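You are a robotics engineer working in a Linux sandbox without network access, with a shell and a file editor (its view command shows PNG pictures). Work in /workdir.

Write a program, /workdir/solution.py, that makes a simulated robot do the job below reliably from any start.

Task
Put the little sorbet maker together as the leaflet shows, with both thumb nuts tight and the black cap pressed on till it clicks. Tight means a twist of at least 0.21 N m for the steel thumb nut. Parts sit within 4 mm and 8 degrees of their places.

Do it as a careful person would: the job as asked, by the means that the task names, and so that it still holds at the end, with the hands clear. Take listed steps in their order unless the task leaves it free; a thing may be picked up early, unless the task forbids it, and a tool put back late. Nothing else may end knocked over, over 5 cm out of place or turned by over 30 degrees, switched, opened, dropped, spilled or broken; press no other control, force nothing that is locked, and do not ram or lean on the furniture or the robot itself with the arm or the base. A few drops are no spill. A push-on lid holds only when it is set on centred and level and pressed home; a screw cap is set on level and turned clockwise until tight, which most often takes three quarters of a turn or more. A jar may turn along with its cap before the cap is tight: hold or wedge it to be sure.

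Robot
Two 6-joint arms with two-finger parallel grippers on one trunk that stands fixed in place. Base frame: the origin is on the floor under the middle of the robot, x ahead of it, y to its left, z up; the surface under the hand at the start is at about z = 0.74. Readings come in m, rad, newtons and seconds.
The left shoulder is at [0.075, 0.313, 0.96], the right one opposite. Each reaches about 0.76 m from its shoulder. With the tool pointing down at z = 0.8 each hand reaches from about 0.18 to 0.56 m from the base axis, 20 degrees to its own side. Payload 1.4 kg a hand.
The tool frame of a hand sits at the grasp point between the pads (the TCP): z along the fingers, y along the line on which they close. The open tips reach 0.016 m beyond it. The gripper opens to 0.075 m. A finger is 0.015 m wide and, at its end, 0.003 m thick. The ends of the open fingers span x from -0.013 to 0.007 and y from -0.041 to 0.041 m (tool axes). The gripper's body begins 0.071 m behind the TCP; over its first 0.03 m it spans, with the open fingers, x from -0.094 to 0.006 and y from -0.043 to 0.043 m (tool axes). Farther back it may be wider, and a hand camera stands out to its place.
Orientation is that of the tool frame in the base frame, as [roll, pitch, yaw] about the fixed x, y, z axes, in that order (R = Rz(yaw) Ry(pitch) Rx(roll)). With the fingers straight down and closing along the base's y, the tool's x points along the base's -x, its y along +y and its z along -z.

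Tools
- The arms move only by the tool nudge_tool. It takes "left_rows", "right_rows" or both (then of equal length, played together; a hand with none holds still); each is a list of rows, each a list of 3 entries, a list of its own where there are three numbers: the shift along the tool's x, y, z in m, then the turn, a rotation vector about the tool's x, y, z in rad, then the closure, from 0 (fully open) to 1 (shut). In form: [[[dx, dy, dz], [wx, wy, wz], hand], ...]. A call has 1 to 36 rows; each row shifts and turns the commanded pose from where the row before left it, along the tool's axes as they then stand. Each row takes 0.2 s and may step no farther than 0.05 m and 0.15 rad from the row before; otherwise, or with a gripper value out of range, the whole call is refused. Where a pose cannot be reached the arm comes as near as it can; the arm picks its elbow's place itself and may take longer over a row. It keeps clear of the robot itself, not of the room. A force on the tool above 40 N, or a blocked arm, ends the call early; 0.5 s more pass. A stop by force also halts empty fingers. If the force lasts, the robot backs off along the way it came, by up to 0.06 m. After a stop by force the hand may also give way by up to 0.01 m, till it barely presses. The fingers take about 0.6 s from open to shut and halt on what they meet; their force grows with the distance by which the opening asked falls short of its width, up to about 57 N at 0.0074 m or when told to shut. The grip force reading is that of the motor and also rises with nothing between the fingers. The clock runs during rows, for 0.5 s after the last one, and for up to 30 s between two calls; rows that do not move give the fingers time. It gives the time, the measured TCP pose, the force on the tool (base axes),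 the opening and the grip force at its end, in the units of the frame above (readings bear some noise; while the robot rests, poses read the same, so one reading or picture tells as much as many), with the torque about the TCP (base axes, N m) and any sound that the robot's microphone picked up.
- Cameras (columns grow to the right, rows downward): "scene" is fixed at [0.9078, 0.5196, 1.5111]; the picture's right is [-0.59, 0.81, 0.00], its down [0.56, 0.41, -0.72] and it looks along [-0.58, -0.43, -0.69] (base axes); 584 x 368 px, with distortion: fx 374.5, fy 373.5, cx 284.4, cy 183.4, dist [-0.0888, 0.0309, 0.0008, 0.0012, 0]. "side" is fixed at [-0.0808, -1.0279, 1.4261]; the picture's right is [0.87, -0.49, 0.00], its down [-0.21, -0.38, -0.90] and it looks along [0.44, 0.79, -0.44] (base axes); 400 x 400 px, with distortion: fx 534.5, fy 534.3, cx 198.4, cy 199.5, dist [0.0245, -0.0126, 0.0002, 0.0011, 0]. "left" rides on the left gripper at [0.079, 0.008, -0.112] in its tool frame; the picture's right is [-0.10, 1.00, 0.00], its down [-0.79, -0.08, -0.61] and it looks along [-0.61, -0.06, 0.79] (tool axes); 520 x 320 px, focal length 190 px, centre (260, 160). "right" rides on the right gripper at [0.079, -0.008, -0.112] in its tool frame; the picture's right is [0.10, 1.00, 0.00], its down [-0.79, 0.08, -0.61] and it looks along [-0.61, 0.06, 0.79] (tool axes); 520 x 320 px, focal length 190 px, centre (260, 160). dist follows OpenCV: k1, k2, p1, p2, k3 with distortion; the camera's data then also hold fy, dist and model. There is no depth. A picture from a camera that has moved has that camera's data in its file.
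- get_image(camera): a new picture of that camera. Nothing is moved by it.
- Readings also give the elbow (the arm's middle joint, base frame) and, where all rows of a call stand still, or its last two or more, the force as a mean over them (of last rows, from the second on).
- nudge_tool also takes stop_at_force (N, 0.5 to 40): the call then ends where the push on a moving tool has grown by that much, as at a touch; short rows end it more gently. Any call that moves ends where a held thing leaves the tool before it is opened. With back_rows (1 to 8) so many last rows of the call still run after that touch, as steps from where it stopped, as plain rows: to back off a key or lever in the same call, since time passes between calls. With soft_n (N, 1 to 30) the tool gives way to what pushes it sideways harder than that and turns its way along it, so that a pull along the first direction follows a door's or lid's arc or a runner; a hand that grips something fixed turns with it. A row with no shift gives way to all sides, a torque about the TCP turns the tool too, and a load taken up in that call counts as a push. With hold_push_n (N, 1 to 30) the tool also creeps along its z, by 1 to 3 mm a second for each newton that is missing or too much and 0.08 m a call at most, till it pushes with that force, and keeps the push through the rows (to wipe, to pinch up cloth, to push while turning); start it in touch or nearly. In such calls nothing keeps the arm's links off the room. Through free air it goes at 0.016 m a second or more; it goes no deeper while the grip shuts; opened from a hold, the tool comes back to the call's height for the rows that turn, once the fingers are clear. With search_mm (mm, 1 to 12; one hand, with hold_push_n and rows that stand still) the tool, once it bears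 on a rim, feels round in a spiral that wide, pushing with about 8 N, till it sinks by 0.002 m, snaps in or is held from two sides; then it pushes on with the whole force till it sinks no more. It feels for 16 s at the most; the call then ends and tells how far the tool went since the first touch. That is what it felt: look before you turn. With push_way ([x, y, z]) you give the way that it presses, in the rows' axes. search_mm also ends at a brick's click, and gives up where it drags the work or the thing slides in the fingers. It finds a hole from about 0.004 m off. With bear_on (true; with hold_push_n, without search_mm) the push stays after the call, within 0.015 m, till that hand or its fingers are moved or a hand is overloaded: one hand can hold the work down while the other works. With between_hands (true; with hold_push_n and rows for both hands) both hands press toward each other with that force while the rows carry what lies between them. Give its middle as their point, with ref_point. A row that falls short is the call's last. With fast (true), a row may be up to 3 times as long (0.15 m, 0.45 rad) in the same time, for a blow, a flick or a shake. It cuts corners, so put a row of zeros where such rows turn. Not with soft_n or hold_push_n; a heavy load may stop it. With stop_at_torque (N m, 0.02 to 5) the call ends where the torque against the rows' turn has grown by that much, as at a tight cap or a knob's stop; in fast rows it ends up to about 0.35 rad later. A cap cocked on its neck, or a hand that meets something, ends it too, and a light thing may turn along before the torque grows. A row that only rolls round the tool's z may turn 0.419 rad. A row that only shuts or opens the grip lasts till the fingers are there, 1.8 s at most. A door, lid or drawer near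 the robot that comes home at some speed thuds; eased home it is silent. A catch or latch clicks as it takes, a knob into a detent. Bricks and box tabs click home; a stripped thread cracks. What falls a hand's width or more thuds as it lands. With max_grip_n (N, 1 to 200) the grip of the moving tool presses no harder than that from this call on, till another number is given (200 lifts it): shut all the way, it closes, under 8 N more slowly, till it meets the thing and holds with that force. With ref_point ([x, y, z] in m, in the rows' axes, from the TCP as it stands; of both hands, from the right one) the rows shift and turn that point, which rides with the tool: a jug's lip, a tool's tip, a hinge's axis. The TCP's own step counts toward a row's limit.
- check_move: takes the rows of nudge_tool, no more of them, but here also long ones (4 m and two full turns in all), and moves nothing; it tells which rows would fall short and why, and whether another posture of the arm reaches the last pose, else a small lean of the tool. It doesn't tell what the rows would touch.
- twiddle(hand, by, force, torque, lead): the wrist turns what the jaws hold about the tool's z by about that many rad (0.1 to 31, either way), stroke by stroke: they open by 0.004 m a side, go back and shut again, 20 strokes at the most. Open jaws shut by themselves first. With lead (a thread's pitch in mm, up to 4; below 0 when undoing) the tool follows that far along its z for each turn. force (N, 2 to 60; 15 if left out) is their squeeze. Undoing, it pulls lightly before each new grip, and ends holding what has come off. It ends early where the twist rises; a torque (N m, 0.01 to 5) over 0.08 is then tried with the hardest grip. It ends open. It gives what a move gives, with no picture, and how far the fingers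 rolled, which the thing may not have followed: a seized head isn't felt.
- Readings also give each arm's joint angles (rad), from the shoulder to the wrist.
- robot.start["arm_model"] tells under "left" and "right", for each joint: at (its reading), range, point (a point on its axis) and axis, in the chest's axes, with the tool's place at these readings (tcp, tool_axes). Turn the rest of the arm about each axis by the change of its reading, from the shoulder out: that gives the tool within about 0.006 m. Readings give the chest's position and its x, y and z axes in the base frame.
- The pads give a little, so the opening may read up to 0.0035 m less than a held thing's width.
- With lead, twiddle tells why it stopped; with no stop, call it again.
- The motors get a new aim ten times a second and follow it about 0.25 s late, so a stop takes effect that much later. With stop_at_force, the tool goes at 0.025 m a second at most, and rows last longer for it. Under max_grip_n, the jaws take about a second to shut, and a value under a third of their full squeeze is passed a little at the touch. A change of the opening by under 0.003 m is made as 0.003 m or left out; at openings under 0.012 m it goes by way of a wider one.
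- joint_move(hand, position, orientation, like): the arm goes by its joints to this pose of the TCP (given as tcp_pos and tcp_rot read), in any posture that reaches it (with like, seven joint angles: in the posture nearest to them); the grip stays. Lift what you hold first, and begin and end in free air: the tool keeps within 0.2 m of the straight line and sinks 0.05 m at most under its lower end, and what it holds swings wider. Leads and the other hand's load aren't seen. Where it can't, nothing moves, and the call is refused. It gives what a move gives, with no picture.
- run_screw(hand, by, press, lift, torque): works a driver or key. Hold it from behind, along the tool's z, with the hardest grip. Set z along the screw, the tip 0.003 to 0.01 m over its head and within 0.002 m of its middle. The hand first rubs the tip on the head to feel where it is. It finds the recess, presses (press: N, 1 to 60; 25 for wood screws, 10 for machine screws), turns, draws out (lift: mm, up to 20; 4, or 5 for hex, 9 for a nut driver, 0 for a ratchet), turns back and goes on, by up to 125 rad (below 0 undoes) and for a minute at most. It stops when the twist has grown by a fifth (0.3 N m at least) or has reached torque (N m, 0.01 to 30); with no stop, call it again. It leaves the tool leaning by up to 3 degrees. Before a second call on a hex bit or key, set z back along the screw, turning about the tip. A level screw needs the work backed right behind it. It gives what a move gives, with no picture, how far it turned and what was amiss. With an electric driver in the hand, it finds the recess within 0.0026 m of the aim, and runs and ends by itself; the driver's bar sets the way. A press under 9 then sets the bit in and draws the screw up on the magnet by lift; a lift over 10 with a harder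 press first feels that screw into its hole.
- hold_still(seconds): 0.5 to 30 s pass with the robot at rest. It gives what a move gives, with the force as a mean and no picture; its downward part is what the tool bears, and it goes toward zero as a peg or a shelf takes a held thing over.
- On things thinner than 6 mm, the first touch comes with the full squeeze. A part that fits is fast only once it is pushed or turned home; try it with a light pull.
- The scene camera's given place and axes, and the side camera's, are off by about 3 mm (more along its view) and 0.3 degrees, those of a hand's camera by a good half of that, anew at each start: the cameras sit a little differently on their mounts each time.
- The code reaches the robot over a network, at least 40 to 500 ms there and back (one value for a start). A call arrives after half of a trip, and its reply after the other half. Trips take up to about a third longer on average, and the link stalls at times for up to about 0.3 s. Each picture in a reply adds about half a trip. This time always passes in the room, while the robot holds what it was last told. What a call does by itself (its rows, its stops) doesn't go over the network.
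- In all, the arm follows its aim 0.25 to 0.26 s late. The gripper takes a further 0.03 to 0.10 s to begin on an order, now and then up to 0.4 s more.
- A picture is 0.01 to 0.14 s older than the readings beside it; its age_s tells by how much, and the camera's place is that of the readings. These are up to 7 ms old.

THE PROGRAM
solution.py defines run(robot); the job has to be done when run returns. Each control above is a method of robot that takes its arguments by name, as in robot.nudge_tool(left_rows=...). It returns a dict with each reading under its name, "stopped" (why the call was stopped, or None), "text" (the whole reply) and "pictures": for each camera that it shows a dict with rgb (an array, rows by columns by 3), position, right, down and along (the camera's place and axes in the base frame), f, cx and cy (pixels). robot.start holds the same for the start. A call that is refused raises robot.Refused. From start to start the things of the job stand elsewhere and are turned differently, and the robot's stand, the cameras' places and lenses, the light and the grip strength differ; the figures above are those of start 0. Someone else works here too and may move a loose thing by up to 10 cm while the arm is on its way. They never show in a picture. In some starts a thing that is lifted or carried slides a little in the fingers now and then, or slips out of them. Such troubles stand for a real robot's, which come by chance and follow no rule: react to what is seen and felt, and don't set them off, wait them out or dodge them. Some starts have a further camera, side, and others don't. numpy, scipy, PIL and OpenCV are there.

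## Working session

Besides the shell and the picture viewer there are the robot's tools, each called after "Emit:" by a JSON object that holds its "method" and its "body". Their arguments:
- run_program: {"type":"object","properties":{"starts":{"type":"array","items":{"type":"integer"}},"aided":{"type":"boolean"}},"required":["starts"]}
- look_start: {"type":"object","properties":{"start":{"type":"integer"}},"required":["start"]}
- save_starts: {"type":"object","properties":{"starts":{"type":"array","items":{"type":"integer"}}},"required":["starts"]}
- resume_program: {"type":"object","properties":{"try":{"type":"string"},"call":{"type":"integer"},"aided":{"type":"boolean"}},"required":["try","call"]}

Start 0 reads:
t: 0.0
left_tcp_pos: [0.2362, 0.4919, 1.0137]
left_tcp_rot: [3.128, 0.0, -3.14]
left_ft_force: [0.2, 0.5, 0.1]
left_ft_torque: [-0.03, -0.02, 0.01]
left_opening: 0.0752
left_grasp_force: 0.1
left_joint angles: [-0.71, 0.073, 0.0, 1.614, 1.443, 1.581, -0.71]
left_elbow: [0.0902, 0.326, 1.2231]
right_tcp_pos: [0.2637, -0.0718, 1.0141]
right_tcp_rot: [3.14, 0.003, -3.136]
right_ft_force: [0.2, 0.0, -0.4]
right_ft_torque: [0.01, 0.0, 0.01]
right_opening: 0.0752
right_grasp_force: 0.0
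right_joint angles: [0.745, 0.255, 0.0, 1.4, 1.484, 1.573, 0.74]
right_elbow: [0.1239, -0.2409, 1.215]
chest position: [0.0001, 0.0, 0.9602]
chest axes: [[1.0, 0.0, 0.0], [0.0, 1.0, 0.0], [0.0, 0.0, 1.0]]
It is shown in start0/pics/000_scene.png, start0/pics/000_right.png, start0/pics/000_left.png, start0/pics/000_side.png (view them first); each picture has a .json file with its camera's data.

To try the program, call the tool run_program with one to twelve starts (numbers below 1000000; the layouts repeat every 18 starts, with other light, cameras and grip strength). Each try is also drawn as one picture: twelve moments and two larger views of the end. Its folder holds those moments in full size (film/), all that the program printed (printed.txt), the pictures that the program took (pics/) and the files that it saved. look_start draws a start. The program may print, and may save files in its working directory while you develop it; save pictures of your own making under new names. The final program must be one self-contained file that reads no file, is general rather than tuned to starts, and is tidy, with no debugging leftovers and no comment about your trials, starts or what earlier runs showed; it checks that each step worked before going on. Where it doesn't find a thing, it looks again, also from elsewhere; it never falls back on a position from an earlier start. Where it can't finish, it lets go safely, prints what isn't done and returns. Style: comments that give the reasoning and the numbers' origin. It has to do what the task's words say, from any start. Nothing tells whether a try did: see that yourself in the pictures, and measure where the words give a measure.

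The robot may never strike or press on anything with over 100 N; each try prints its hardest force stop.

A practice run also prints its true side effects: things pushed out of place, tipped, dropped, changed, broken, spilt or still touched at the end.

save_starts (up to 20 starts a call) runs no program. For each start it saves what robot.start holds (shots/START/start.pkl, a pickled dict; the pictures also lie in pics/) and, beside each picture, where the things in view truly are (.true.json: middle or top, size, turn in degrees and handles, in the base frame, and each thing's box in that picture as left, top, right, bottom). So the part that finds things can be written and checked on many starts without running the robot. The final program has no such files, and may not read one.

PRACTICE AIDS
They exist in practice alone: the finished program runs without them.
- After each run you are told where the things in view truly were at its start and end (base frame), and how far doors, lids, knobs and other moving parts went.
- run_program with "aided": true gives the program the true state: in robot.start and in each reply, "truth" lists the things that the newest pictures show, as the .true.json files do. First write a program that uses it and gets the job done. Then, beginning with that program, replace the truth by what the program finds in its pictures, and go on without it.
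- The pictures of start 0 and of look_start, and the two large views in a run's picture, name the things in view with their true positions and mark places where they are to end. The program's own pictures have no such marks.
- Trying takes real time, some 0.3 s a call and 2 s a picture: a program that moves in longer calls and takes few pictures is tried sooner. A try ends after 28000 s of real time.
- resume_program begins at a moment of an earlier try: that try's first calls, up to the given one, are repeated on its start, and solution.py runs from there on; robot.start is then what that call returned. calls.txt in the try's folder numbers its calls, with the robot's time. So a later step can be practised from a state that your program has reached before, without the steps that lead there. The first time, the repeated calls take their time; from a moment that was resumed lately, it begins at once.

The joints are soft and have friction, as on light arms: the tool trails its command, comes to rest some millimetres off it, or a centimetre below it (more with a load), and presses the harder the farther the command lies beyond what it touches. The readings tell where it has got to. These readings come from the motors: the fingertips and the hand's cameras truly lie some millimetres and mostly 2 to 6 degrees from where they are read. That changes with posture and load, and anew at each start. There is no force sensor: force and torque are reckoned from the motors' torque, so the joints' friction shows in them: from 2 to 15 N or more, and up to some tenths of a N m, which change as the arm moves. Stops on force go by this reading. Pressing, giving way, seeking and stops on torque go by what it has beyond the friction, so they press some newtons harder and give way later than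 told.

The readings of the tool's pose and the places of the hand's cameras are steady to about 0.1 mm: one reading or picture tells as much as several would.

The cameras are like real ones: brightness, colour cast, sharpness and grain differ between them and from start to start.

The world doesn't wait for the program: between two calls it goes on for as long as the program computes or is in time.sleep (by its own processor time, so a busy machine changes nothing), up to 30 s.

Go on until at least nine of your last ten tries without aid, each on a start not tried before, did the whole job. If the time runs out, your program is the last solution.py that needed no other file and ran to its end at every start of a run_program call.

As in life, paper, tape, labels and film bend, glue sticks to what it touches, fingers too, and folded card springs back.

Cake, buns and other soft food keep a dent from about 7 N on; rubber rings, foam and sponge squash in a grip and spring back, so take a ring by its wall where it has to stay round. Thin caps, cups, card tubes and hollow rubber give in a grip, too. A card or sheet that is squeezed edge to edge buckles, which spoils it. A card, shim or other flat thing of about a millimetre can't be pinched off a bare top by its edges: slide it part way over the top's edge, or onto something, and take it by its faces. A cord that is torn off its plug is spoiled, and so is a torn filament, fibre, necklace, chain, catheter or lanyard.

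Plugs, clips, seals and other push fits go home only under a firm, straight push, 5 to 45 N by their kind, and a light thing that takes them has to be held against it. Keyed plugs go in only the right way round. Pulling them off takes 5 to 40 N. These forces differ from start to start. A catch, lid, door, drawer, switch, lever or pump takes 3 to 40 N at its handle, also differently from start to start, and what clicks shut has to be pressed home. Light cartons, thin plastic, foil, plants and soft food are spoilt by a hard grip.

```bash
cd /workdir; ls -laR . | head -50; cat start0/pics/*.json; nproc; free -g; python3 -c "import cv2, scipy, numpy; print(cv2.__version__, scipy.__version__, numpy.__version__)"; python3 --version
```

```text
.:
total 16
drwxr-xr-x  4 agent agent 4096 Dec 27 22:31 .
drwxr-xr-x 22 root  root  4096 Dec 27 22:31 ..
drwxr-xr-x  2 agent agent 4096 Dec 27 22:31 pics
drwxr-xr-x  3 agent agent 4096 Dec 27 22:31 start0

./pics:
total 8
drwxr-xr-x 2 agent agent 4096 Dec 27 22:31 .
drwxr-xr-x 4 agent agent 4096 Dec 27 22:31 ..

./start0:
total 12
drwxr-xr-x 3 agent agent 4096 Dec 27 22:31 .
drwxr-xr-x 4 agent agent 4096 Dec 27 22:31 ..
drwxr-xr-x 2 agent agent 4096 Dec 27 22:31 pics

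./start0/pics:
total 1228
drwxr-xr-x 2 agent agent   4096 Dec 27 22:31 .
drwxr-xr-x 3 agent agent   4096 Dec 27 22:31 ..
-rw-r--r-- 1 agent agent    197 Jan  1  1970 000_left.json
-rw-r--r-- 1 agent agent 268920 Jan  1  1970 000_left.png
-rw-r--r-- 1 agent agent    197 Jan  1  1970 000_right.json
-rw-r--r-- 1 agent agent 303961 Jan  1  1970 000_right.png
-rw-r--r-- 1 agent agent    275 Jan  1  1970 000_scene.json
-rw-r--r-- 1 agent agent 358864 Jan  1  1970 000_scene.png
-rw-r--r-- 1 agent agent    278 Jan  1  1970 000_side.json
-rw-r--r-- 1 agent agent 291761 Jan  1  1970 000_side.png
{"position": [0.1574, 0.4976, 1.1253], "right": [0.096, 0.9953, 0.0131], "down": [0.7866, -0.0839, 0.6116], "along": [0.6098, -0.0484, -0.791], "f": 189.9, "cx": 260.0, "cy": 160.0, "age_s": 0.014}{"position": [0.183, -0.0796, 1.1263], "right": [-0.1019, 0.9948, 0.0003], "down": [0.7835, 0.0801, 0.6162], "along": [0.613, 0.0629, -0.7876], "f": 189.9, "cx": 260.0, "cy": 160.0, "age_s": 0.021}{"position": [0.9078, 0.5196, 1.5111], "right": [-0.5906, 0.807, 0.0], "down": [0.5587, 0.4089, -0.7215], "along": [-0.5823, -0.4261, -0.6924], "f": 374.5, "cx": 284.4, "cy": 183.4, "fy": 373.5, "dist": [-0.0888, 0.0309, 0.0008, 0.0012, 0], "model": "radial", "age_s": 0.029}{"position": [-0.0808, -1.0279, 1.4261], "right": [0.8734, -0.4869, 0.0], "down": [-0.2126, -0.3813, -0.8997], "along": [0.4381, 0.7858, -0.4366], "f": 534.5, "cx": 198.4, "cy": 199.5, "fy": 534.3, "dist": [0.0245, -0.0126, 0.0002, 0.0011, 0], "model": "radial", "age_s": 0.028}2
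               total        used        free      shared  buff/cache   available
Mem:               3           0           3           0           0           3
Swap:              0           0           0
4.12.0 1.16.1 2.3.5
Python 3.13.15
```

View /workdir/start0/pics/000_scene.png

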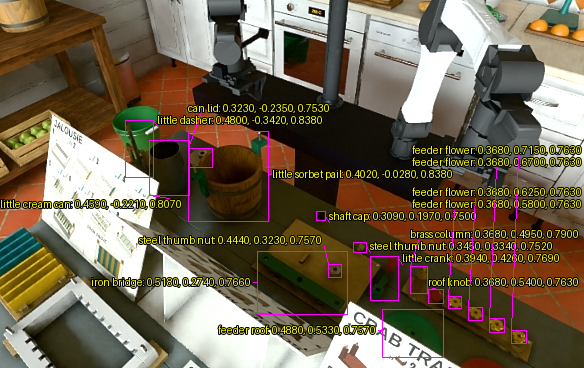

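View /workdir/start0/pics/000_right.png

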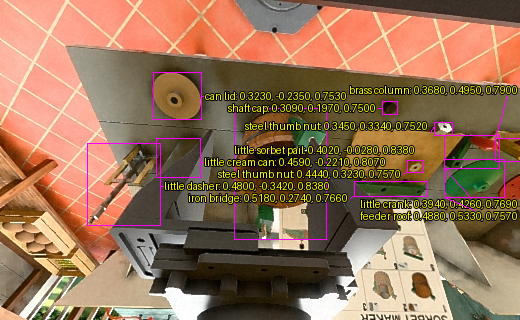

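View /workdir/start0/pics/000_left.png

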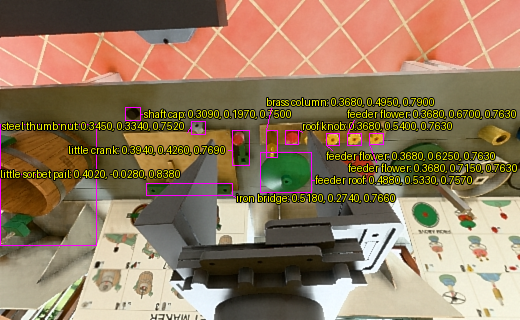

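View /workdir/start0/pics/000_side.png

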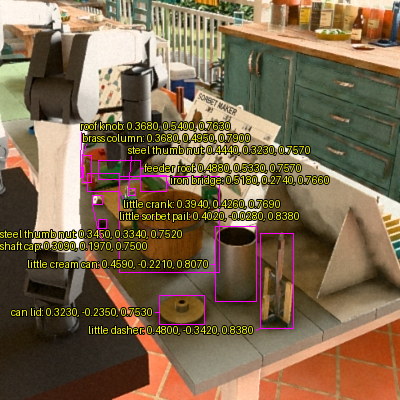

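Emit:
{"method": "save_starts", "body": {"starts": [0,1,2,3,4,5,6,7,8,9,10,11,12,13,14,15,16,17]}}

```text
shots/0: start.pkl, pics/000_scene.true.json, pics/000_right.true.json, pics/000_left.true.json, pics/000_side.true.json
shots/1: start.pkl, pics/000_scene.true.json, pics/000_right.true.json, pics/000_left.true.json, pics/000_side.true.json
shots/2: start.pkl, pics/000_scene.true.json, pics/000_right.true.json, pics/000_left.true.json, pics/000_side.true.json
shots/3: start.pkl, pics/000_scene.true.json, pics/000_right.true.json, pics/000_left.true.json, pics/000_side.true.json
shots/4: start.pkl, pics/000_scene.true.json, pics/000_right.true.json, pics/000_left.true.json, pics/000_side.true.json
shots/5: start.pkl, pics/000_scene.true.json, pics/000_right.true.json, pics/000_left.true.json, pics/000_side.true.json
shots/6: start.pkl, pics/000_scene.true.json, pics/000_right.true.json, pics/000_left.true.json, pics/000_side.true.json
shots/7: start.pkl, pics/000_scene.true.json, pics/000_right.true.json, pics/000_left.true.json, pics/000_side.true.json
shots/8: start.pkl, pics/000_scene.true.json, pics/000_right.true.json, pics/000_left.true.json, pics/000_side.true.json
shots/9: start.pkl, pics/000_scene.true.json, pics/000_right.true.json, pics/000_left.true.json, pics/000_side.true.json
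shots/10: start.pkl, pics/000_scene.true.json, pics/000_right.true.json, pics/000_left.true.json, pics/000_side.true.json
shots/11: start.pkl, pics/000_scene.true.json, pics/000_right.true.json, pics/000_left.true.json, pics/000_side.true.json
shots/12: start.pkl, pics/000_scene.true.json, pics/000_right.true.json, pics/000_left.true.json, pics/000_side.true.json
shots/13: start.pkl, pics/000_scene.true.json, pics/000_right.true.json, pics/000_left.true.json, pics/000_side.true.json
shots/14: start.pkl, pics/000_scene.true.json, pics/000_right.true.json, pics/000_left.true.json, pics/000_side.true.json
shots/15: start.pkl, pics/000_scene.true.json, pics/000_right.true.json, pics/000_left.true.json, pics/000_side.true.json
shots/16: start.pkl, pics/000_scene.true.json, pics/000_right.true.json, pics/000_left.true.json, pics/000_side.true.json
shots/17: start.pkl, pics/000_scene.true.json, pics/000_right.true.json, pics/000_left.true.json, pics/000_side.true.json
```

```bash
cd /workdir; ls shots/0 shots/0/pics; cat shots/0/pics/000_scene.true.json; echo; python3 -c "
import pickle
s=pickle.load(open('shots/0/start.pkl','rb'))
for k,v in s.items():
    if k=='pictures':
        for c,p in v.items(): print(c,{a:(b.shape if a=='rgb' else b) for a,b in p.items()})
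    else: print(k,repr(v))
"
```

```text
shots/0:
pics
start.pkl

shots/0/pics:
000_left.json
000_left.png
000_left.true.json
000_right.json
000_right.png
000_right.true.json
000_scene.json
000_scene.png
000_scene.true.json
000_side.json
000_side.png
000_side.true.json
{"time_s": 0.0, "things": [{"name": "little sorbet pail", "centre": [0.402, -0.028, 0.838], "size": [0.226, 0.162, 0.197], "yaw": 167.0, "tilt": 0, "foot_top_z": [0.74, 0.937], "box": [188, 131, 268, 221]}, {"name": "little cream can", "centre": [0.459, -0.221, 0.807], "size": [0.084, 0.084, 0.135], "yaw": -76.0, "tilt": 0, "foot_top_z": [0.74, 0.875], "box": [149, 140, 189, 195]}, {"name": "little dasher", "centre": [0.48, -0.342, 0.838], "size": [0.073, 0.073, 0.196], "yaw": 96.0, "tilt": 0, "foot_top_z": [0.74, 0.936], "box": [125, 120, 153, 177]}, {"name": "can lid", "centre": [0.323, -0.235, 0.753], "size": [0.092, 0.092, 0.027], "yaw": 81.0, "tilt": 0, "foot_top_z": [0.74, 0.767], "box": [188, 148, 212, 167]}, {"name": "iron bridge", "centre": [0.518, 0.274, 0.766], "size": [0.224, 0.03, 0.012], "yaw": -90.0, "tilt": 0, "foot_top_z": [0.76, 0.772], "box": [257, 251, 347, 314]}, {"name": "little crank", "centre": [0.394, 0.426, 0.769], "size": [0.089, 0.024, 0.066], "yaw": -178.0, "tilt": 9, "foot_top_z": [0.73, 0.809], "box": [370, 256, 398, 300]}, {"name": "steel thumb nut", "centre": [0.444, 0.323, 0.757], "size": [0.029, 0.025, 0.018], "yaw": 94.0, "tilt": 0, "foot_top_z": [0.748, 0.766], "box": [328, 264, 341, 277]}, {"name": "steel thumb nut", "centre": [0.345, 0.334, 0.752], "size": [0.029, 0.025, 0.018], "yaw": -86.0, "tilt": 63, "foot_top_z": [0.737, 0.767], "box": [353, 242, 366, 252]}, {"name": "shaft cap", "centre": [0.309, 0.197, 0.75], "size": [0.022, 0.022, 0.02], "yaw": 62.0, "tilt":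 0, "foot_top_z": [0.74, 0.76], "box": [316, 211, 325, 220]}, {"name": "brass column", "centre": [0.368, 0.495, 0.79], "size": [0.025, 0.025, 0.084], "yaw": -90.0, "tilt": 0, "foot_top_z": [0.748, 0.832], "box": [410, 266, 427, 293]}, {"name": "roof knob", "centre": [0.368, 0.54, 0.763], "size": [0.029, 0.029, 0.03], "yaw": -90.0, "tilt": 0, "foot_top_z": [0.748, 0.778], "box": [428, 289, 443, 303]}, {"name": "feeder flower", "centre": [0.368, 0.58, 0.763], "size": [0.028, 0.028, 0.027], "yaw": -90.0, "tilt": 0, "foot_top_z": [0.75, 0.777], "box": [448, 296, 461, 308]}, {"name": "feeder flower", "centre": [0.368, 0.625, 0.763], "size": [0.028, 0.028, 0.027], "yaw": -90.0, "tilt": 0, "foot_top_z": [0.75, 0.777], "box": [468, 307, 482, 320]}, {"name": "feeder flower", "centre": [0.368, 0.67, 0.763], "size": [0.028, 0.028, 0.027], "yaw": -90.0, "tilt": 0, "foot_top_z": [0.75, 0.777], "box": [489, 318, 504, 332]}, {"name": "feeder flower", "centre": [0.368, 0.715, 0.763], "size": [0.028, 0.028, 0.027], "yaw": -90.0, "tilt": 0, "foot_top_z": [0.75, 0.777], "box": [511, 330, 526, 343]}, {"name": "feeder roof", "centre": [0.488, 0.533, 0.757], "size": [0.136, 0.136, 0.034], "yaw": -90.0, "tilt": 0, "foot_top_z": [0.74, 0.774], "box": [382, 309, 443, 357]}]}
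stopped None
text 't: 0.0\nleft_tcp_pos: [0.2362, 0.4919, 1.0137]\nleft_tcp_rot: [3.128, 0.0, -3.14]\nleft_ft_force: [0.2, 0.5, 0.1]\nleft_ft_torque: [-0.03, -0.02, 0.01]\nleft_opening: 0.0752\nleft_grasp_force: 0.1\nleft_joint angles: [-0.71, 0.073, 0.0, 1.614, 1.443, 1.581, -0.71]\nleft_elbow: [0.0902, 0.326, 1.2231]\nright_tcp_pos: [0.2637, -0.0718, 1.0141]\nright_tcp_rot: [3.14, 0.003, -3.136]\nright_ft_force: [0.2, 0.0, -0.4]\nright_ft_torque: [0.01, 0.0, 0.01]\nright_opening: 0.0752\nright_grasp_force: 0.0\nright_joint angles: [0.745, 0.255, 0.0, 1.4, 1.484, 1.573, 0.74]\nright_elbow: [0.1239, -0.2409, 1.215]\nchest position: [0.0001, 0.0, 0.9602]\nchest axes: [[1.0, 0.0, 0.0], [0.0, 1.0, 0.0], [0.0, 0.0, 1.0]]'
t 0.0
left_tcp_pos [0.2362, 0.4919, 1.0137]
left_tcp_rot [3.128, 0.0, -3.14]
left_ft_force [0.2, 0.5, 0.1]
left_ft_torque [-0.03, -0.02, 0.01]
left_opening 0.0752
left_grasp_force 0.1
left_joint angles [-0.71, 0.073, 0.0, 1.614, 1.443, 1.581, -0.71]
left_elbow [0.0902, 0.326, 1.2231]
right_tcp_pos [0.2637, -0.0718, 1.0141]
right_tcp_rot [3.14, 0.003, -3.136]
right_ft_force [0.2, 0.0, -0.4]
right_ft_torque [0.01, 0.0, 0.01]
right_opening 0.0752
right_grasp_force 0.0
right_joint angles [0.745, 0.255, 0.0, 1.4, 1.484, 1.573, 0.74]
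right_elbow [0.1239, -0.2409, 1.215]
chest position [0.0001, 0.0, 0.9602]
chest axes [[1.0, 0.0, 0.0], [0.0, 1.0, 0.0], [0.0, 0.0, 1.0]]
scene {'position': array([0.9078, 0.5196, 1.5111]), 'right': array([-0.5906,  0.807 ,  0.    ]), 'down': array([ 0.5587,  0.4089, -0.7215]), 'along': array([-0.5823, -0.4261, -0.6924]), 'f': 374.5, 'cx': 284.4, 'cy': 183.4, 'fy': 373.5, 'dist': array([-0.0888,  0.0309,  0.0008,  0.0012,  0.    ]), 'model': 'radial', 'age_s': 0.029, 'rgb': (368, 584, 3)}
right {'position': array([ 0.183 , -0.0796,  1.1263]), 'right': array([-1.019e-01,  9.948e-01,  3.000e-04]), 'down': array([0.7835, 0.0801, 0.6162]), 'along': array([ 0.613 ,  0.0629, -0.7876]), 'f': 189.9, 'cx': 260.0, 'cy': 160.0, 'age_s': 0.021, 'rgb': (320, 520, 3)}
left {'position': array([0.1574, 0.4976, 1.1253]), 'right': array([0.096 , 0.9953, 0.0131]), 'down': array([ 0.7866, -0.0839,  0.6116]), 'along': array([ 0.6098, -0.0484, -0.791 ]), 'f': 189.9, 'cx': 260.0, 'cy': 160.0, 'age_s': 0.014, 'rgb': (320, 520, 3)}
side {'position': array([-0.0808, -1.0279,  1.4261]), 'right': array([ 0.8734, -0.4869,  0.    ]), 'down': array([-0.2126, -0.3813, -0.8997]), 'along': array([ 0.4381,  0.7858, -0.4366]), 'f': 534.5, 'cx': 198.4, 'cy': 199.5, 'fy': 534.3, 'dist': array([ 0.0245, -0.0126,  0.0002,  0.0011,  0.    ]), 'model': 'radial', 'age_s': 0.028, 'rgb': (400, 400, 3)}
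arm_model {'left': {'at': [-0.71122, 0.07418, 0.0, 1.6146, 1.44356, 1.58144, -0.70965], 'range': [[-2.58309, 3.01942], [-1.53589, 2.05949], [0.0, 0.0], [0.03491, 3.05433], [-1.53589, 1.53589], [0.03491, 3.10669], [-2.05949, 2.05949]], 'point': [[0.06, 0.3, -0.0409], [0.0752, 0.313, 0.0], [0.0752, 0.313, 0.0], [0.09, 0.3258, 0.2633], [0.2797, 0.4892, 0.294], [0.3101, 0.5155, 0.2204], [0.2802, 0.4902, 0.1847]], 'axis': [[0.0, 0.0, -1.0], [-0.6528, 0.7576, 0.0], [0.0, 0.0, 0.0], [-0.6528, 0.7576, 0.0], [-0.6528, 0.7576, 0.0], [0.7575, 0.6527, 0.0093], [-0.0002, -0.0141, 0.9999]], 'slides': [False, False, False, False, False, False, False], 'tcp': [0.2362, 0.492, 0.0537], 'tool_axes': [[-1.0, -0.0017, -0.0002], [-0.0017, 0.9999, 0.0141], [0.0002, 0.0141, -0.9999]]}, 'right': {'at': [0.74543, 0.25534, 0.0, 1.39906, 1.48301, 1.57219, 0.74089], 'range': [[-2.58309, 3.01942], [-1.53589, 2.05949], [0.0, 0.0], [0.03491, 3.05433], [-1.53589, 1.53589], [0.03491, 3.10669], [-2.05949, 2.05949]], 'point': [[0.06, -0.3, -0.0409], [0.0747, -0.2864, 0.0], [0.0747, -0.2864, 0.0], [0.1237, -0.2412, 0.2554], [0.3068, -0.0722, 0.2948], [0.336, -0.0452, 0.2209], [0.3071, -0.0719, 0.1855]], 'axis': [[0.0, 0.0, 1.0], [-0.6783, 0.7348, 0.0], [0.0, 0.0, 0.0], [-0.6783, 0.7348, 0.0], [-0.6783, 0.7348, 0.0], [-0.7348, -0.6783, -0.0042], [0.004, 0.0018, -1.0]], 'slides': [False, False, False, False, False, False, False], 'tcp': [0.2637, -0.0719, 0.0543], 'tool_axes': [[-1.0, -0.0045, -0.004], [-0.0045, 1.0, 0.0018], [0.004, 0.0018, -1.0]]}}
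```

```bash
cd /workdir; mkdir -p tmp; cat > up.py <<'E'
import sys, cv2
# up.py in out scale [x0 y0 x1 y1]
a=sys.argv
im=cv2.imread(a[1]); s=float(a[3])
if len(a)>4:
    x0,y0,x1,y1=map(int,a[4:8]); im=im[y0:y1,x0:x1]
im=cv2.resize(im,None,fx=s,fy=s,interpolation=cv2.INTER_CUBIC)
if len(a)>8: im=cv2.rotate(im,cv2.ROTATE_180)
cv2.imwrite(a[2],im)
E
python3 up.py shots/0/pics/000_scene.png tmp/a.png 2.5; python3 up.py shots/0/pics/000_side.png tmp/b.png 2.5; python3 up.py shots/0/pics/000_right.png tmp/c.png 2.5
python3 - <<'E'
import json,pickle
for s in range(18):
    th={}
    for c in ['scene','right','left','side']:
        try: d=json.load(open(f'shots/{s}/pics/000_{c}.true.json'))
        except: continue
        for t in d['things']: th[(t['name'],tuple(t['centre']))]=t
    st=pickle.load(open(f'shots/{s}/start.pkl','rb'))
    print('---',s, list(st['pictures']), st['left_tcp_pos'], st['right_tcp_pos'], st['chest position'], st['pictures']['scene']['position'], st['pictures']['scene']['rgb'].shape, st['pictures']['scene']['f'])
    oth=[]
    for k,t in th.items():
        if any(n in t['name'] for n in ['sorbet','cream can','dasher','can lid','bridge','crank','thumb nut','shaft cap']):
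            print('  ',t['name'],t['centre'],t['size'],t['yaw'],t['tilt'],t['foot_top_z'])
        else: oth.append(t['name'])
    print('  other',sorted(set(oth)))
E
```

```text
--- 0 ['scene', 'right', 'left', 'side'] [0.2362, 0.4919, 1.0137] [0.2637, -0.0718, 1.0141] [0.0001, 0.0, 0.9602] [0.9078 0.5196 1.5111] (368, 584, 3) 374.5
   little sorbet pail [0.402, -0.028, 0.838] [0.226, 0.162, 0.197] 167.0 0 [0.74, 0.937]
   little cream can [0.459, -0.221, 0.807] [0.084, 0.084, 0.135] -76.0 0 [0.74, 0.875]
   little dasher [0.48, -0.342, 0.838] [0.073, 0.073, 0.196] 96.0 0 [0.74, 0.936]
   can lid [0.323, -0.235, 0.753] [0.092, 0.092, 0.027] 81.0 0 [0.74, 0.767]
   iron bridge [0.518, 0.274, 0.766] [0.224, 0.03, 0.012] -90.0 0 [0.76, 0.772]
   little crank [0.394, 0.426, 0.769] [0.089, 0.024, 0.066] -178.0 9 [0.73, 0.809]
   steel thumb nut [0.444, 0.323, 0.757] [0.029, 0.025, 0.018] 94.0 0 [0.748, 0.766]
   steel thumb nut [0.345, 0.334, 0.752] [0.029, 0.025, 0.018] -86.0 63 [0.737, 0.767]
   shaft cap [0.309, 0.197, 0.75] [0.022, 0.022, 0.02] 62.0 0 [0.74, 0.76]
  other ['brass column', 'feeder flower', 'feeder roof', 'roof knob']
--- 1 ['scene', 'right', 'left', 'side'] [0.299, 0.1492, 1.0149] [0.2823, -0.4353, 1.0111] [0.0002, 0.0, 0.96] [1.1285 0.1538 1.9868] (368, 584, 3) 465.3
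   little sorbet pail [0.484, -0.027, 0.838] [0.226, 0.162, 0.197] -6.0 0 [0.74, 0.937]
   little cream can [0.568, -0.229, 0.807] [0.084, 0.084, 0.135] -98.0 0 [0.74, 0.875]
   little dasher [0.448, -0.298, 0.838] [0.073, 0.073, 0.196] -99.0 0 [0.74, 0.936]
   can lid [0.436, -0.186, 0.753] [0.092, 0.092, 0.027] -89.0 0 [0.74, 0.767]
   iron bridge [0.565, 0.277, 0.766] [0.224, 0.03, 0.012] -90.0 0 [0.76, 0.772]
   little crank [0.374, 0.142, 0.769] [0.089, 0.024, 0.066] -40.0 9 [0.73, 0.809]
   steel thumb nut [0.353, 0.234, 0.749] [0.029, 0.025, 0.018] 141.0 0 [0.74, 0.758]
   steel thumb nut [0.473, 0.279, 0.757] [0.029, 0.025, 0.018] -106.0 0 [0.748, 0.766]
   shaft cap [0.476, 0.205, 0.758] [0.022, 0.022, 0.02] -140.0 0 [0.748, 0.768]
  other ['brass column']
--- 2 ['scene', 'right', 'left', 'side'] [0.2038, 0.5069, 1.0125] [0.3961, -0.2997, 0.8853] [0.0001, -0.0001, 0.9601] [0.1242 0.5562 1.6872] (368, 584, 3) 429.5
   little sorbet pail [0.486, 0.09, 0.838] [0.226, 0.162, 0.197] 164.0 0 [0.74, 0.937]
   little cream can [0.502, -0.145, 0.807] [0.084, 0.084, 0.135] 38.0 0 [0.74, 0.875]
   little dasher [0.466, -0.273, 0.838] [0.073, 0.073, 0.196] -10.0 0 [0.74, 0.936]
   can lid [0.36, -0.144, 0.753] [0.092, 0.092, 0.027] -115.0 0 [0.74, 0.767]
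   iron bridge [0.569, 0.331, 0.766] [0.224, 0.03, 0.012] -94.0 0 [0.76, 0.772]
   little crank [0.349, 0.365, 0.769] [0.089, 0.024, 0.066] -44.0 9 [0.73, 0.809]
   steel thumb nut [0.456, 0.276, 0.757] [0.029, 0.025, 0.018] 142.0 0 [0.748, 0.766]
   steel thumb nut [0.51, 0.265, 0.757] [0.029, 0.025, 0.018] -159.0 0 [0.748, 0.766]
   shaft cap [0.517, 0.366, 0.758] [0.022, 0.022, 0.02] -71.0 0 [0.748, 0.768]
  other ['brass column', 'feeder flower', 'jalousie leaflet', 'roof knob']
--- 3 ['scene', 'right', 'left', 'side'] [0.2588, 0.0824, 1.0137] [0.2571, -0.4662, 1.0091] [0.0, -0.0, 0.9602] [0.8499 0.0945 1.6665] (368, 584, 3) 437.3
   little sorbet pail [0.415, -0.084, 0.838] [0.226, 0.162, 0.197] -92.0 0 [0.74, 0.937]
   little cream can [0.296, -0.386, 0.807] [0.084, 0.084, 0.135] -157.0 0 [0.74, 0.875]
   little dasher [0.415, -0.418, 0.838] [0.073, 0.073, 0.196] -10.0 0 [0.74, 0.936]
   can lid [0.258, -0.204, 0.753] [0.092, 0.092, 0.027] -15.0 0 [0.74, 0.767]
   iron bridge [0.46, 0.173, 0.766] [0.224, 0.03, 0.012] -86.0 0 [0.76, 0.772]
   little crank [0.241, 0.053, 0.752] [0.089, 0.024, 0.066] 131.0 86 [0.735, 0.77]
   steel thumb nut [0.332, 0.349, 0.749] [0.029, 0.025, 0.018] 42.0 0 [0.74, 0.758]
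   steel thumb nut [0.369, 0.189, 0.757] [0.029, 0.025, 0.018] -90.0 0 [0.748, 0.766]
   shaft cap [0.275, 0.002, 0.75] [0.022, 0.022, 0.02] -12.0 0 [0.74, 0.76]
   sorbet maker leaflet [0.629, 0.117, 0.873] [0.42, 0.193, 0.265] -90.0 0 [0.74, 1.005]
  other ['brass column', 'roof knob']
--- 4 ['scene', 'right', 'left', 'side'] [0.2847, 0.1708, 1.0141] [0.279, -0.4419, 1.0122] [0.0, 0.0001, 0.96] [0.7364 0.669  1.4795] (368, 584, 3) 349.5
   little sorbet pail [0.398, 0.059, 0.838] [0.226, 0.162, 0.197] 106.0 0 [0.74, 0.937]
   little cream can [0.498, -0.169, 0.807] [0.084, 0.084, 0.135] 70.0 0 [0.74, 0.875]
   little dasher [0.526, -0.321, 0.838] [0.073, 0.073, 0.196] 83.0 0 [0.74, 0.936]
   can lid [0.371, -0.192, 0.753] [0.092, 0.092, 0.027] 97.0 0 [0.74, 0.767]
   iron bridge [0.548, 0.273, 0.766] [0.224, 0.03, 0.012] -90.0 0 [0.76, 0.772]
   little crank [0.469, 0.314, 0.777] [0.089, 0.024, 0.066] 63.0 9 [0.738, 0.817]
   steel thumb nut [0.587, -0.007, 0.749] [0.029, 0.025, 0.018] 71.0 0 [0.74, 0.758]
   steel thumb nut [0.599, 0.069, 0.749] [0.029, 0.025, 0.018] -145.0 0 [0.74, 0.758]
   shaft cap [0.368, 0.218, 0.75] [0.022, 0.022, 0.02] 6.0 0 [0.74, 0.76]
  other ['brass column']
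--- 5 ['scene', 'right', 'left', 'side'] [0.3023, 0.1372, 1.0137] [0.2588, -0.0902, 1.0129] [0.0, 0.0, 0.9601] [0.0173 0.7101 1.3808] (368, 584, 3) 409.6
   little sorbet pail [0.398, -0.053, 0.838] [0.226, 0.162, 0.197] -87.0 0 [0.74, 0.937]
   little cream can [0.426, -0.233, 0.807] [0.084, 0.084, 0.135] -91.0 0 [0.74, 0.875]
   little dasher [0.405, -0.379, 0.838] [0.073, 0.073, 0.196] 13.0 0 [0.74, 0.936]
   can lid [0.281, -0.301, 0.753] [0.092, 0.092, 0.027] -33.0 0 [0.74, 0.767]
   iron bridge [0.476, 0.227, 0.766] [0.224, 0.03, 0.012] -90.0 0 [0.76, 0.772]
   little crank [0.281, 0.355, 0.769] [0.089, 0.024, 0.066] 47.0 9 [0.73, 0.809]
   steel thumb nut [0.362, 0.172, 0.757] [0.029, 0.025, 0.018] 132.0 0 [0.748, 0.766]
   steel thumb nut [0.262, 0.049, 0.749] [0.029, 0.025, 0.018] -44.0 0 [0.74, 0.758]
   shaft cap [0.355, 0.29, 0.758] [0.022, 0.022, 0.02] -61.0 0 [0.748, 0.768]
   sorbet maker leaflet [0.629, 0.167, 0.873] [0.42, 0.193, 0.265] -90.0 0 [0.74, 1.005]
  other ['brass column', 'roof knob']
--- 6 ['scene', 'right', 'left', 'side'] [0.2683, 0.0447, 1.0158] [0.3136, -0.2425, 1.0143] [-0.0001, -0.0001, 0.96] [0.6274 0.3814 1.7025] (368, 584, 3) 327.1
   little sorbet pail [0.447, -0.12, 0.838] [0.226, 0.162, 0.197] -16.0 0 [0.74, 0.937]
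   little cream can [0.545, -0.328, 0.807] [0.084, 0.084, 0.135] -53.0 0 [0.74, 0.875]
   little dasher [0.43, -0.463, 0.838] [0.073, 0.073, 0.196] 150.0 0 [0.74, 0.936]
   can lid [0.387, -0.302, 0.753] [0.092, 0.092, 0.027] -83.0 0 [0.74, 0.767]
   iron bridge [0.565, 0.131, 0.766] [0.224, 0.03, 0.012] -90.0 0 [0.76, 0.772]
   little crank [0.468, 0.295, 0.752] [0.089, 0.024, 0.066] -29.0 86 [0.735, 0.77]
   steel thumb nut [0.373, 0.029, 0.749] [0.029, 0.025, 0.018] 114.0 0 [0.74, 0.758]
   steel thumb nut [0.348, 0.277, 0.749] [0.029, 0.025, 0.018] -62.0 0 [0.74, 0.758]
   shaft cap [0.368, 0.084, 0.75] [0.022, 0.022, 0.02] -62.0 0 [0.74, 0.76]
  other ['brass column']
--- 7 ['scene', 'right', 'left', 'side'] [0.2831, 0.275, 1.0127] [0.2632, -0.0594, 1.0136] [-0.0, -0.0001, 0.9602] [0.8911 0.6409 1.3766] (368, 584, 3) 371.0
   little sorbet pail [0.461, 0.059, 0.838] [0.226, 0.162, 0.197] -93.0 0 [0.74, 0.937]
   little cream can [0.501, -0.175, 0.807] [0.084, 0.084, 0.135] -82.0 0 [0.74, 0.875]
   little dasher [0.348, -0.221, 0.838] [0.073, 0.073, 0.196] 116.0 0 [0.74, 0.936]
   can lid [0.283, 0.036, 0.753] [0.092, 0.092, 0.027] -25.0 0 [0.74, 0.767]
   iron bridge [0.515, 0.327, 0.766] [0.224, 0.03, 0.012] -90.0 0 [0.76, 0.772]
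   little crank [0.295, 0.231, 0.769] [0.089, 0.024, 0.066] -92.0 9 [0.73, 0.809]
   steel thumb nut [0.466, 0.337, 0.757] [0.029, 0.025, 0.018] 135.0 0 [0.748, 0.766]
   steel thumb nut [0.313, 0.408, 0.749] [0.029, 0.025, 0.018] -43.0 0 [0.74, 0.758]
   shaft cap [0.299, 0.136, 0.75] [0.022, 0.022, 0.02] 161.0 0 [0.74, 0.76]
   sorbet maker leaflet [0.679, 0.267, 0.873] [0.42, 0.193, 0.265] -90.0 0 [0.74, 1.005]
  other ['brass column', 'feeder flower', 'roof knob']
--- 8 ['scene', 'right', 'left', 'side'] [0.2753, 0.1911, 1.0134] [0.2662, -0.057, 1.0151] [-0.0001, 0.0, 0.96] [0.8165 0.3578 1.6787] (368, 584, 3) 347.5
   little sorbet pail [0.353, 0.059, 0.838] [0.226, 0.162, 0.197] -34.0 0 [0.74, 0.937]
   little cream can [0.483, -0.187, 0.807] [0.084, 0.084, 0.135] -112.0 0 [0.74, 0.875]
   little dasher [0.446, -0.314, 0.838] [0.073, 0.073, 0.196] 95.0 0 [0.74, 0.936]
   can lid [0.341, -0.195, 0.753] [0.092, 0.092, 0.027] -2.0 0 [0.74, 0.767]
   iron bridge [0.492, 0.329, 0.765] [0.224, 0.03, 0.012] -102.0 18 [0.748, 0.783]
   little crank [0.36, 0.444, 0.774] [0.089, 0.024, 0.066] 179.0 16 [0.729, 0.818]
   steel thumb nut [0.293, 0.285, 0.749] [0.029, 0.025, 0.018] -138.0 0 [0.74, 0.758]
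   steel thumb nut [0.371, 0.497, 0.749] [0.029, 0.025, 0.018] -137.0 0 [0.74, 0.758]
   shaft cap [0.393, 0.253, 0.758] [0.022, 0.022, 0.02] 100.0 0 [0.748, 0.768]
   sorbet maker leaflet [0.679, 0.267, 0.873] [0.42, 0.193, 0.265] -90.0 0 [0.74, 1.005]
  other ['brass column']
--- 9 ['scene', 'right', 'left', 'side'] [0.2858, 0.1714, 1.0144] [0.2537, -0.1009, 1.0142] [0.0, -0.0001, 0.9599] [0.9157 0.0673 1.6184] (368, 584, 3) 425.4
   little sorbet pail [0.322, -0.036, 0.838] [0.226, 0.162, 0.197] 160.0 0 [0.74, 0.937]
   little cream can [0.446, -0.223, 0.807] [0.084, 0.084, 0.135] -105.0 0 [0.74, 0.875]
   little dasher [0.339, -0.375, 0.838] [0.073, 0.073, 0.196] -116.0 0 [0.74, 0.936]
   can lid [0.308, -0.221, 0.753] [0.092, 0.092, 0.027] -98.0 0 [0.74, 0.767]
   iron bridge [0.465, 0.227, 0.766] [0.224, 0.03, 0.012] -90.0 0 [0.76, 0.772]
   little crank [0.383, 0.176, 0.777] [0.089, 0.024, 0.066] -27.0 9 [0.738, 0.817]
   steel thumb nut [0.387, 0.384, 0.749] [0.029, 0.025, 0.018] 82.0 0 [0.74, 0.758]
   steel thumb nut [0.272, 0.243, 0.749] [0.029, 0.025, 0.018] -100.0 0 [0.74, 0.758]
   shaft cap [0.499, 0.027, 0.75] [0.022, 0.022, 0.02] -119.0 0 [0.74, 0.76]
   sorbet maker leaflet [0.629, 0.167, 0.873] [0.42, 0.193, 0.265] -90.0 0 [0.74, 1.005]
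  other ['brass column', 'feeder flower', 'feeder roof', 'roof knob']
--- 10 ['scene', 'right', 'left', 'side'] [0.2764, 0.4416, 1.0091] [0.2782, -0.1873, 1.0129] [0.0001, -0.0001, 0.96] [-0.0968  0.5849  2.0074] (368, 584, 3) 465.3
   little sorbet pail [0.406, -0.141, 0.838] [0.226, 0.162, 0.197] -98.0 0 [0.74, 0.937]
   little cream can [0.249, -0.221, 0.807] [0.084, 0.084, 0.135] -175.0 0 [0.74, 0.875]
   little dasher [0.36, -0.49, 0.838] [0.073, 0.073, 0.196] 68.0 0 [0.74, 0.936]
   can lid [0.403, -0.357, 0.753] [0.092, 0.092, 0.027] 67.0 0 [0.74, 0.767]
   iron bridge [0.465, 0.127, 0.766] [0.224, 0.03, 0.012] -90.0 0 [0.76, 0.772]
   little crank [0.4, 0.061, 0.781] [0.089, 0.024, 0.066] 93.0 0 [0.748, 0.814]
   steel thumb nut [0.412, 0.144, 0.757] [0.029, 0.025, 0.018] 93.0 0 [0.748, 0.766]
   steel thumb nut [0.238, -0.051, 0.749] [0.029, 0.025, 0.018] -117.0 0 [0.74, 0.758]
   shaft cap [0.281, 0.276, 0.75] [0.022, 0.022, 0.02] 28.0 0 [0.74, 0.76]
  other ['brass column', 'feeder flower', 'feeder roof', 'roof knob']
--- 11 ['scene', 'right', 'left', 'side'] [0.2759, 0.1896, 1.0137] [0.3963, -0.2998, 0.8849] [-0.0002, 0.0002, 0.9599] [0.7489 0.7814 1.9286] (368, 584, 3) 454.2
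   little sorbet pail [0.468, 0.008, 0.838] [0.226, 0.162, 0.197] 154.0 0 [0.74, 0.937]
   little cream can [0.523, -0.202, 0.807] [0.084, 0.084, 0.135] -71.0 0 [0.74, 0.875]
   little dasher [0.521, -0.333, 0.838] [0.073, 0.073, 0.196] -56.0 0 [0.74, 0.936]
   can lid [0.372, -0.27, 0.753] [0.092, 0.092, 0.027] 55.0 0 [0.74, 0.767]
   iron bridge [0.555, 0.272, 0.766] [0.224, 0.03, 0.012] -85.0 0 [0.76, 0.772]
   little crank [0.397, 0.306, 0.774] [0.089, 0.024, 0.066] 120.0 16 [0.729, 0.818]
   steel thumb nut [0.346, 0.445, 0.749] [0.029, 0.025, 0.018] -51.0 0 [0.74, 0.758]
   steel thumb nut [0.446, 0.205, 0.757] [0.029, 0.025, 0.018] 173.0 0 [0.748, 0.766]
   shaft cap [0.348, 0.215, 0.75] [0.022, 0.022, 0.02] 157.0 0 [0.74, 0.76]
  other ['brass column', 'jalousie leaflet']
--- 12 ['scene', 'right', 'left', 'side'] [0.3226, 0.2261, 1.0141] [0.2692, -0.0409, 1.0155] [0.0, -0.0, 0.9599] [0.9262 0.6841 1.8652] (368, 584, 3) 461.0
   little sorbet pail [0.479, 0.015, 0.838] [0.226, 0.162, 0.197] -10.0 0 [0.74, 0.937]
   little cream can [0.542, -0.178, 0.807] [0.084, 0.084, 0.135] -107.0 0 [0.74, 0.875]
   little dasher [0.538, -0.321, 0.838] [0.073, 0.073, 0.196] 91.0 0 [0.74, 0.936]
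   can lid [0.405, -0.173, 0.753] [0.092, 0.092, 0.027] -108.0 0 [0.74, 0.767]
   iron bridge [0.565, 0.277, 0.766] [0.224, 0.03, 0.012] -90.0 0 [0.76, 0.772]
   little crank [0.505, 0.251, 0.781] [0.089, 0.024, 0.066] -118.0 0 [0.748, 0.814]
   steel thumb nut [0.5, 0.395, 0.757] [0.029, 0.025, 0.018] -15.0 0 [0.748, 0.766]
   steel thumb nut [0.432, 0.241, 0.757] [0.029, 0.025, 0.018] 55.0 0 [0.748, 0.766]
   shaft cap [0.354, 0.288, 0.75] [0.022, 0.022, 0.02] 70.0 0 [0.74, 0.76]
   sorbet maker leaflet [0.729, 0.217, 0.873] [0.42, 0.193, 0.265] -90.0 0 [0.74, 1.005]
  other ['brass column', 'feeder flower', 'roof knob']
--- 13 ['scene', 'right', 'left', 'side'] [0.3245, 0.2271, 1.0134] [0.2795, -0.4367, 1.0108] [-0.0001, 0.0, 0.96] [0.6462 0.9535 1.7485] (368, 584, 3) 465.3
   little sorbet pail [0.511, -0.005, 0.838] [0.226, 0.162, 0.197] -87.0 0 [0.74, 0.937]
   little cream can [0.545, -0.215, 0.807] [0.084, 0.084, 0.135] -103.0 0 [0.74, 0.875]
   little dasher [0.416, -0.313, 0.838] [0.073, 0.073, 0.196] 106.0 0 [0.74, 0.936]
   can lid [0.357, -0.107, 0.753] [0.092, 0.092, 0.027] -170.0 0 [0.74, 0.767]
   iron bridge [0.565, 0.277, 0.766] [0.224, 0.03, 0.012] -90.0 0 [0.76, 0.772]
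   little crank [0.484, 0.287, 0.777] [0.089, 0.024, 0.066] -64.0 9 [0.738, 0.817]
   steel thumb nut [0.381, 0.193, 0.753] [0.029, 0.025, 0.018] -77.0 90 [0.734, 0.771]
   steel thumb nut [0.372, 0.04, 0.749] [0.029, 0.025, 0.018] 113.0 0 [0.74, 0.758]
   shaft cap [0.496, 0.191, 0.758] [0.022, 0.022, 0.02] 148.0 0 [0.748, 0.768]
   sorbet maker leaflet [0.729, 0.217, 0.873] [0.42, 0.193, 0.265] -90.0 0 [0.74, 1.005]
  other ['brass column', 'feeder flower', 'roof knob']
--- 14 ['scene', 'right', 'left', 'side'] [0.3097, 0.2492, 1.0144] [0.2627, -0.0635, 1.0149] [-0.0001, 0.0001, 0.9599] [0.737  0.3076 1.6838] (368, 584, 3) 402.3
   little sorbet pail [0.421, 0.014, 0.838] [0.226, 0.162, 0.197] -91.0 0 [0.74, 0.937]
   little cream can [0.406, -0.219, 0.807] [0.084, 0.084, 0.135] -101.0 0 [0.74, 0.875]
   little dasher [0.308, -0.325, 0.838] [0.073, 0.073, 0.196] 173.0 0 [0.74, 0.936]
   can lid [0.244, -0.103, 0.753] [0.092, 0.092, 0.027] 38.0 0 [0.74, 0.767]
   iron bridge [0.419, 0.268, 0.762] [0.224, 0.03, 0.012] -79.0 25 [0.748, 0.776]
   little crank [0.287, 0.406, 0.769] [0.089, 0.024, 0.066] -116.0 9 [0.73, 0.809]
   steel thumb nut [0.37, 0.423, 0.749] [0.029, 0.025, 0.018] -148.0 0 [0.74, 0.758]
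   steel thumb nut [0.261, 0.048, 0.749] [0.029, 0.025, 0.018] -13.0 0 [0.74, 0.758]
   shaft cap [0.269, 0.239, 0.75] [0.022, 0.022, 0.02] -131.0 0 [0.74, 0.76]
   sorbet maker leaflet [0.629, 0.217, 0.873] [0.42, 0.193, 0.265] -90.0 0 [0.74, 1.005]
  other ['brass column', 'feeder flower', 'feeder roof', 'roof knob']
--- 15 ['scene', 'right', 'left', 'side'] [0.2943, 0.1596, 1.0141] [0.2833, -0.4335, 1.0124] [-0.0001, 0.0001, 0.9601] [1.285  0.3682 1.8326] (368, 584, 3) 465.3
   little sorbet pail [0.478, 0.012, 0.838] [0.226, 0.162, 0.197] -102.0 0 [0.74, 0.937]
   little cream can [0.579, -0.185, 0.807] [0.084, 0.084, 0.135] -85.0 0 [0.74, 0.875]
   little dasher [0.569, -0.322, 0.838] [0.073, 0.073, 0.196] -31.0 0 [0.74, 0.936]
   can lid [0.436, -0.215, 0.753] [0.092, 0.092, 0.027] 25.0 0 [0.74, 0.767]
   iron bridge [0.561, 0.273, 0.762] [0.224, 0.03, 0.012] -82.0 4 [0.748, 0.776]
   little crank [0.385, 0.252, 0.769] [0.089, 0.024, 0.066] -92.0 9 [0.73, 0.809]
   steel thumb nut [0.384, 0.172, 0.749] [0.029, 0.025, 0.018] 11.0 0 [0.74, 0.758]
   steel thumb nut [0.627, -0.054, 0.749] [0.029, 0.025, 0.018] 151.0 0 [0.74, 0.758]
   shaft cap [0.434, 0.248, 0.75] [0.022, 0.022, 0.02] -77.0 0 [0.74, 0.76]
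  other ['brass column']
--- 16 ['scene', 'right', 'left', 'side'] [0.2695, 0.0498, 1.0138] [0.3078, -0.2448, 1.0131] [0.0, 0.0, 0.96] [ 0.7678 -0.5385  1.5996] (368, 584, 3) 454.3
   little sorbet pail [0.418, -0.176, 0.838] [0.226, 0.162, 0.197] -83.0 0 [0.74, 0.937]
   little cream can [0.407, -0.384, 0.807] [0.084, 0.084, 0.135] 172.0 0 [0.74, 0.875]
   little dasher [0.273, -0.444, 0.838] [0.073, 0.073, 0.196] 137.0 0 [0.74, 0.936]
   can lid [0.254, -0.159, 0.753] [0.092, 0.092, 0.027] -170.0 0 [0.74, 0.767]
   iron bridge [0.474, 0.122, 0.766] [0.224, 0.03, 0.012] -92.0 0 [0.76, 0.772]
   little crank [0.271, -0.026, 0.769] [0.089, 0.024, 0.066] -48.0 9 [0.73, 0.809]
   steel thumb nut [0.354, 0.055, 0.757] [0.029, 0.025, 0.018] -145.0 0 [0.748, 0.766]
   steel thumb nut [0.259, 0.134, 0.749] [0.029, 0.025, 0.018] 142.0 0 [0.74, 0.758]
   shaft cap [0.294, 0.215, 0.754] [0.022, 0.022, 0.02] -35.0 27 [0.738, 0.769]
   sorbet maker leaflet [0.629, 0.067, 0.873] [0.42, 0.193, 0.265] -90.0 0 [0.74, 1.005]
  other ['brass column', 'jalousie leaflet', 'roof knob']
--- 17 ['scene', 'right', 'left', 'side'] [0.2846, 0.1721, 1.0131] [0.2893, -0.4254, 1.0103] [-0.0001, -0.0001, 0.9601] [0.9449 0.0166 1.6512] (368, 584, 3) 457.0
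   little sorbet pail [0.452, 0.017, 0.838] [0.226, 0.162, 0.197] -94.0 0 [0.74, 0.937]
   little cream can [0.498, -0.209, 0.807] [0.084, 0.084, 0.135] -9.0 0 [0.74, 0.875]
   little dasher [0.475, -0.329, 0.838] [0.073, 0.073, 0.196] -157.0 0 [0.74, 0.936]
   can lid [0.346, -0.185, 0.753] [0.092, 0.092, 0.027] 121.0 0 [0.74, 0.767]
   iron bridge [0.445, 0.29, 0.76] [0.224, 0.03, 0.012] -124.0 27 [0.748, 0.772]
   little crank [0.306, -0.03, 0.769] [0.089, 0.024, 0.066] -73.0 9 [0.73, 0.809]
   steel thumb nut [0.294, 0.316, 0.749] [0.029, 0.025, 0.018] -6.0 0 [0.74, 0.758]
   steel thumb nut [0.287, 0.255, 0.749] [0.029, 0.025, 0.018] -169.0 0 [0.74, 0.758]
   shaft cap [0.302, 0.121, 0.75] [0.022, 0.022, 0.02] -174.0 0 [0.74, 0.76]
   sorbet maker leaflet [0.679, 0.217, 0.873] [0.42, 0.193, 0.265] -90.0 0 [0.74, 1.005]
  other ['brass column']
```

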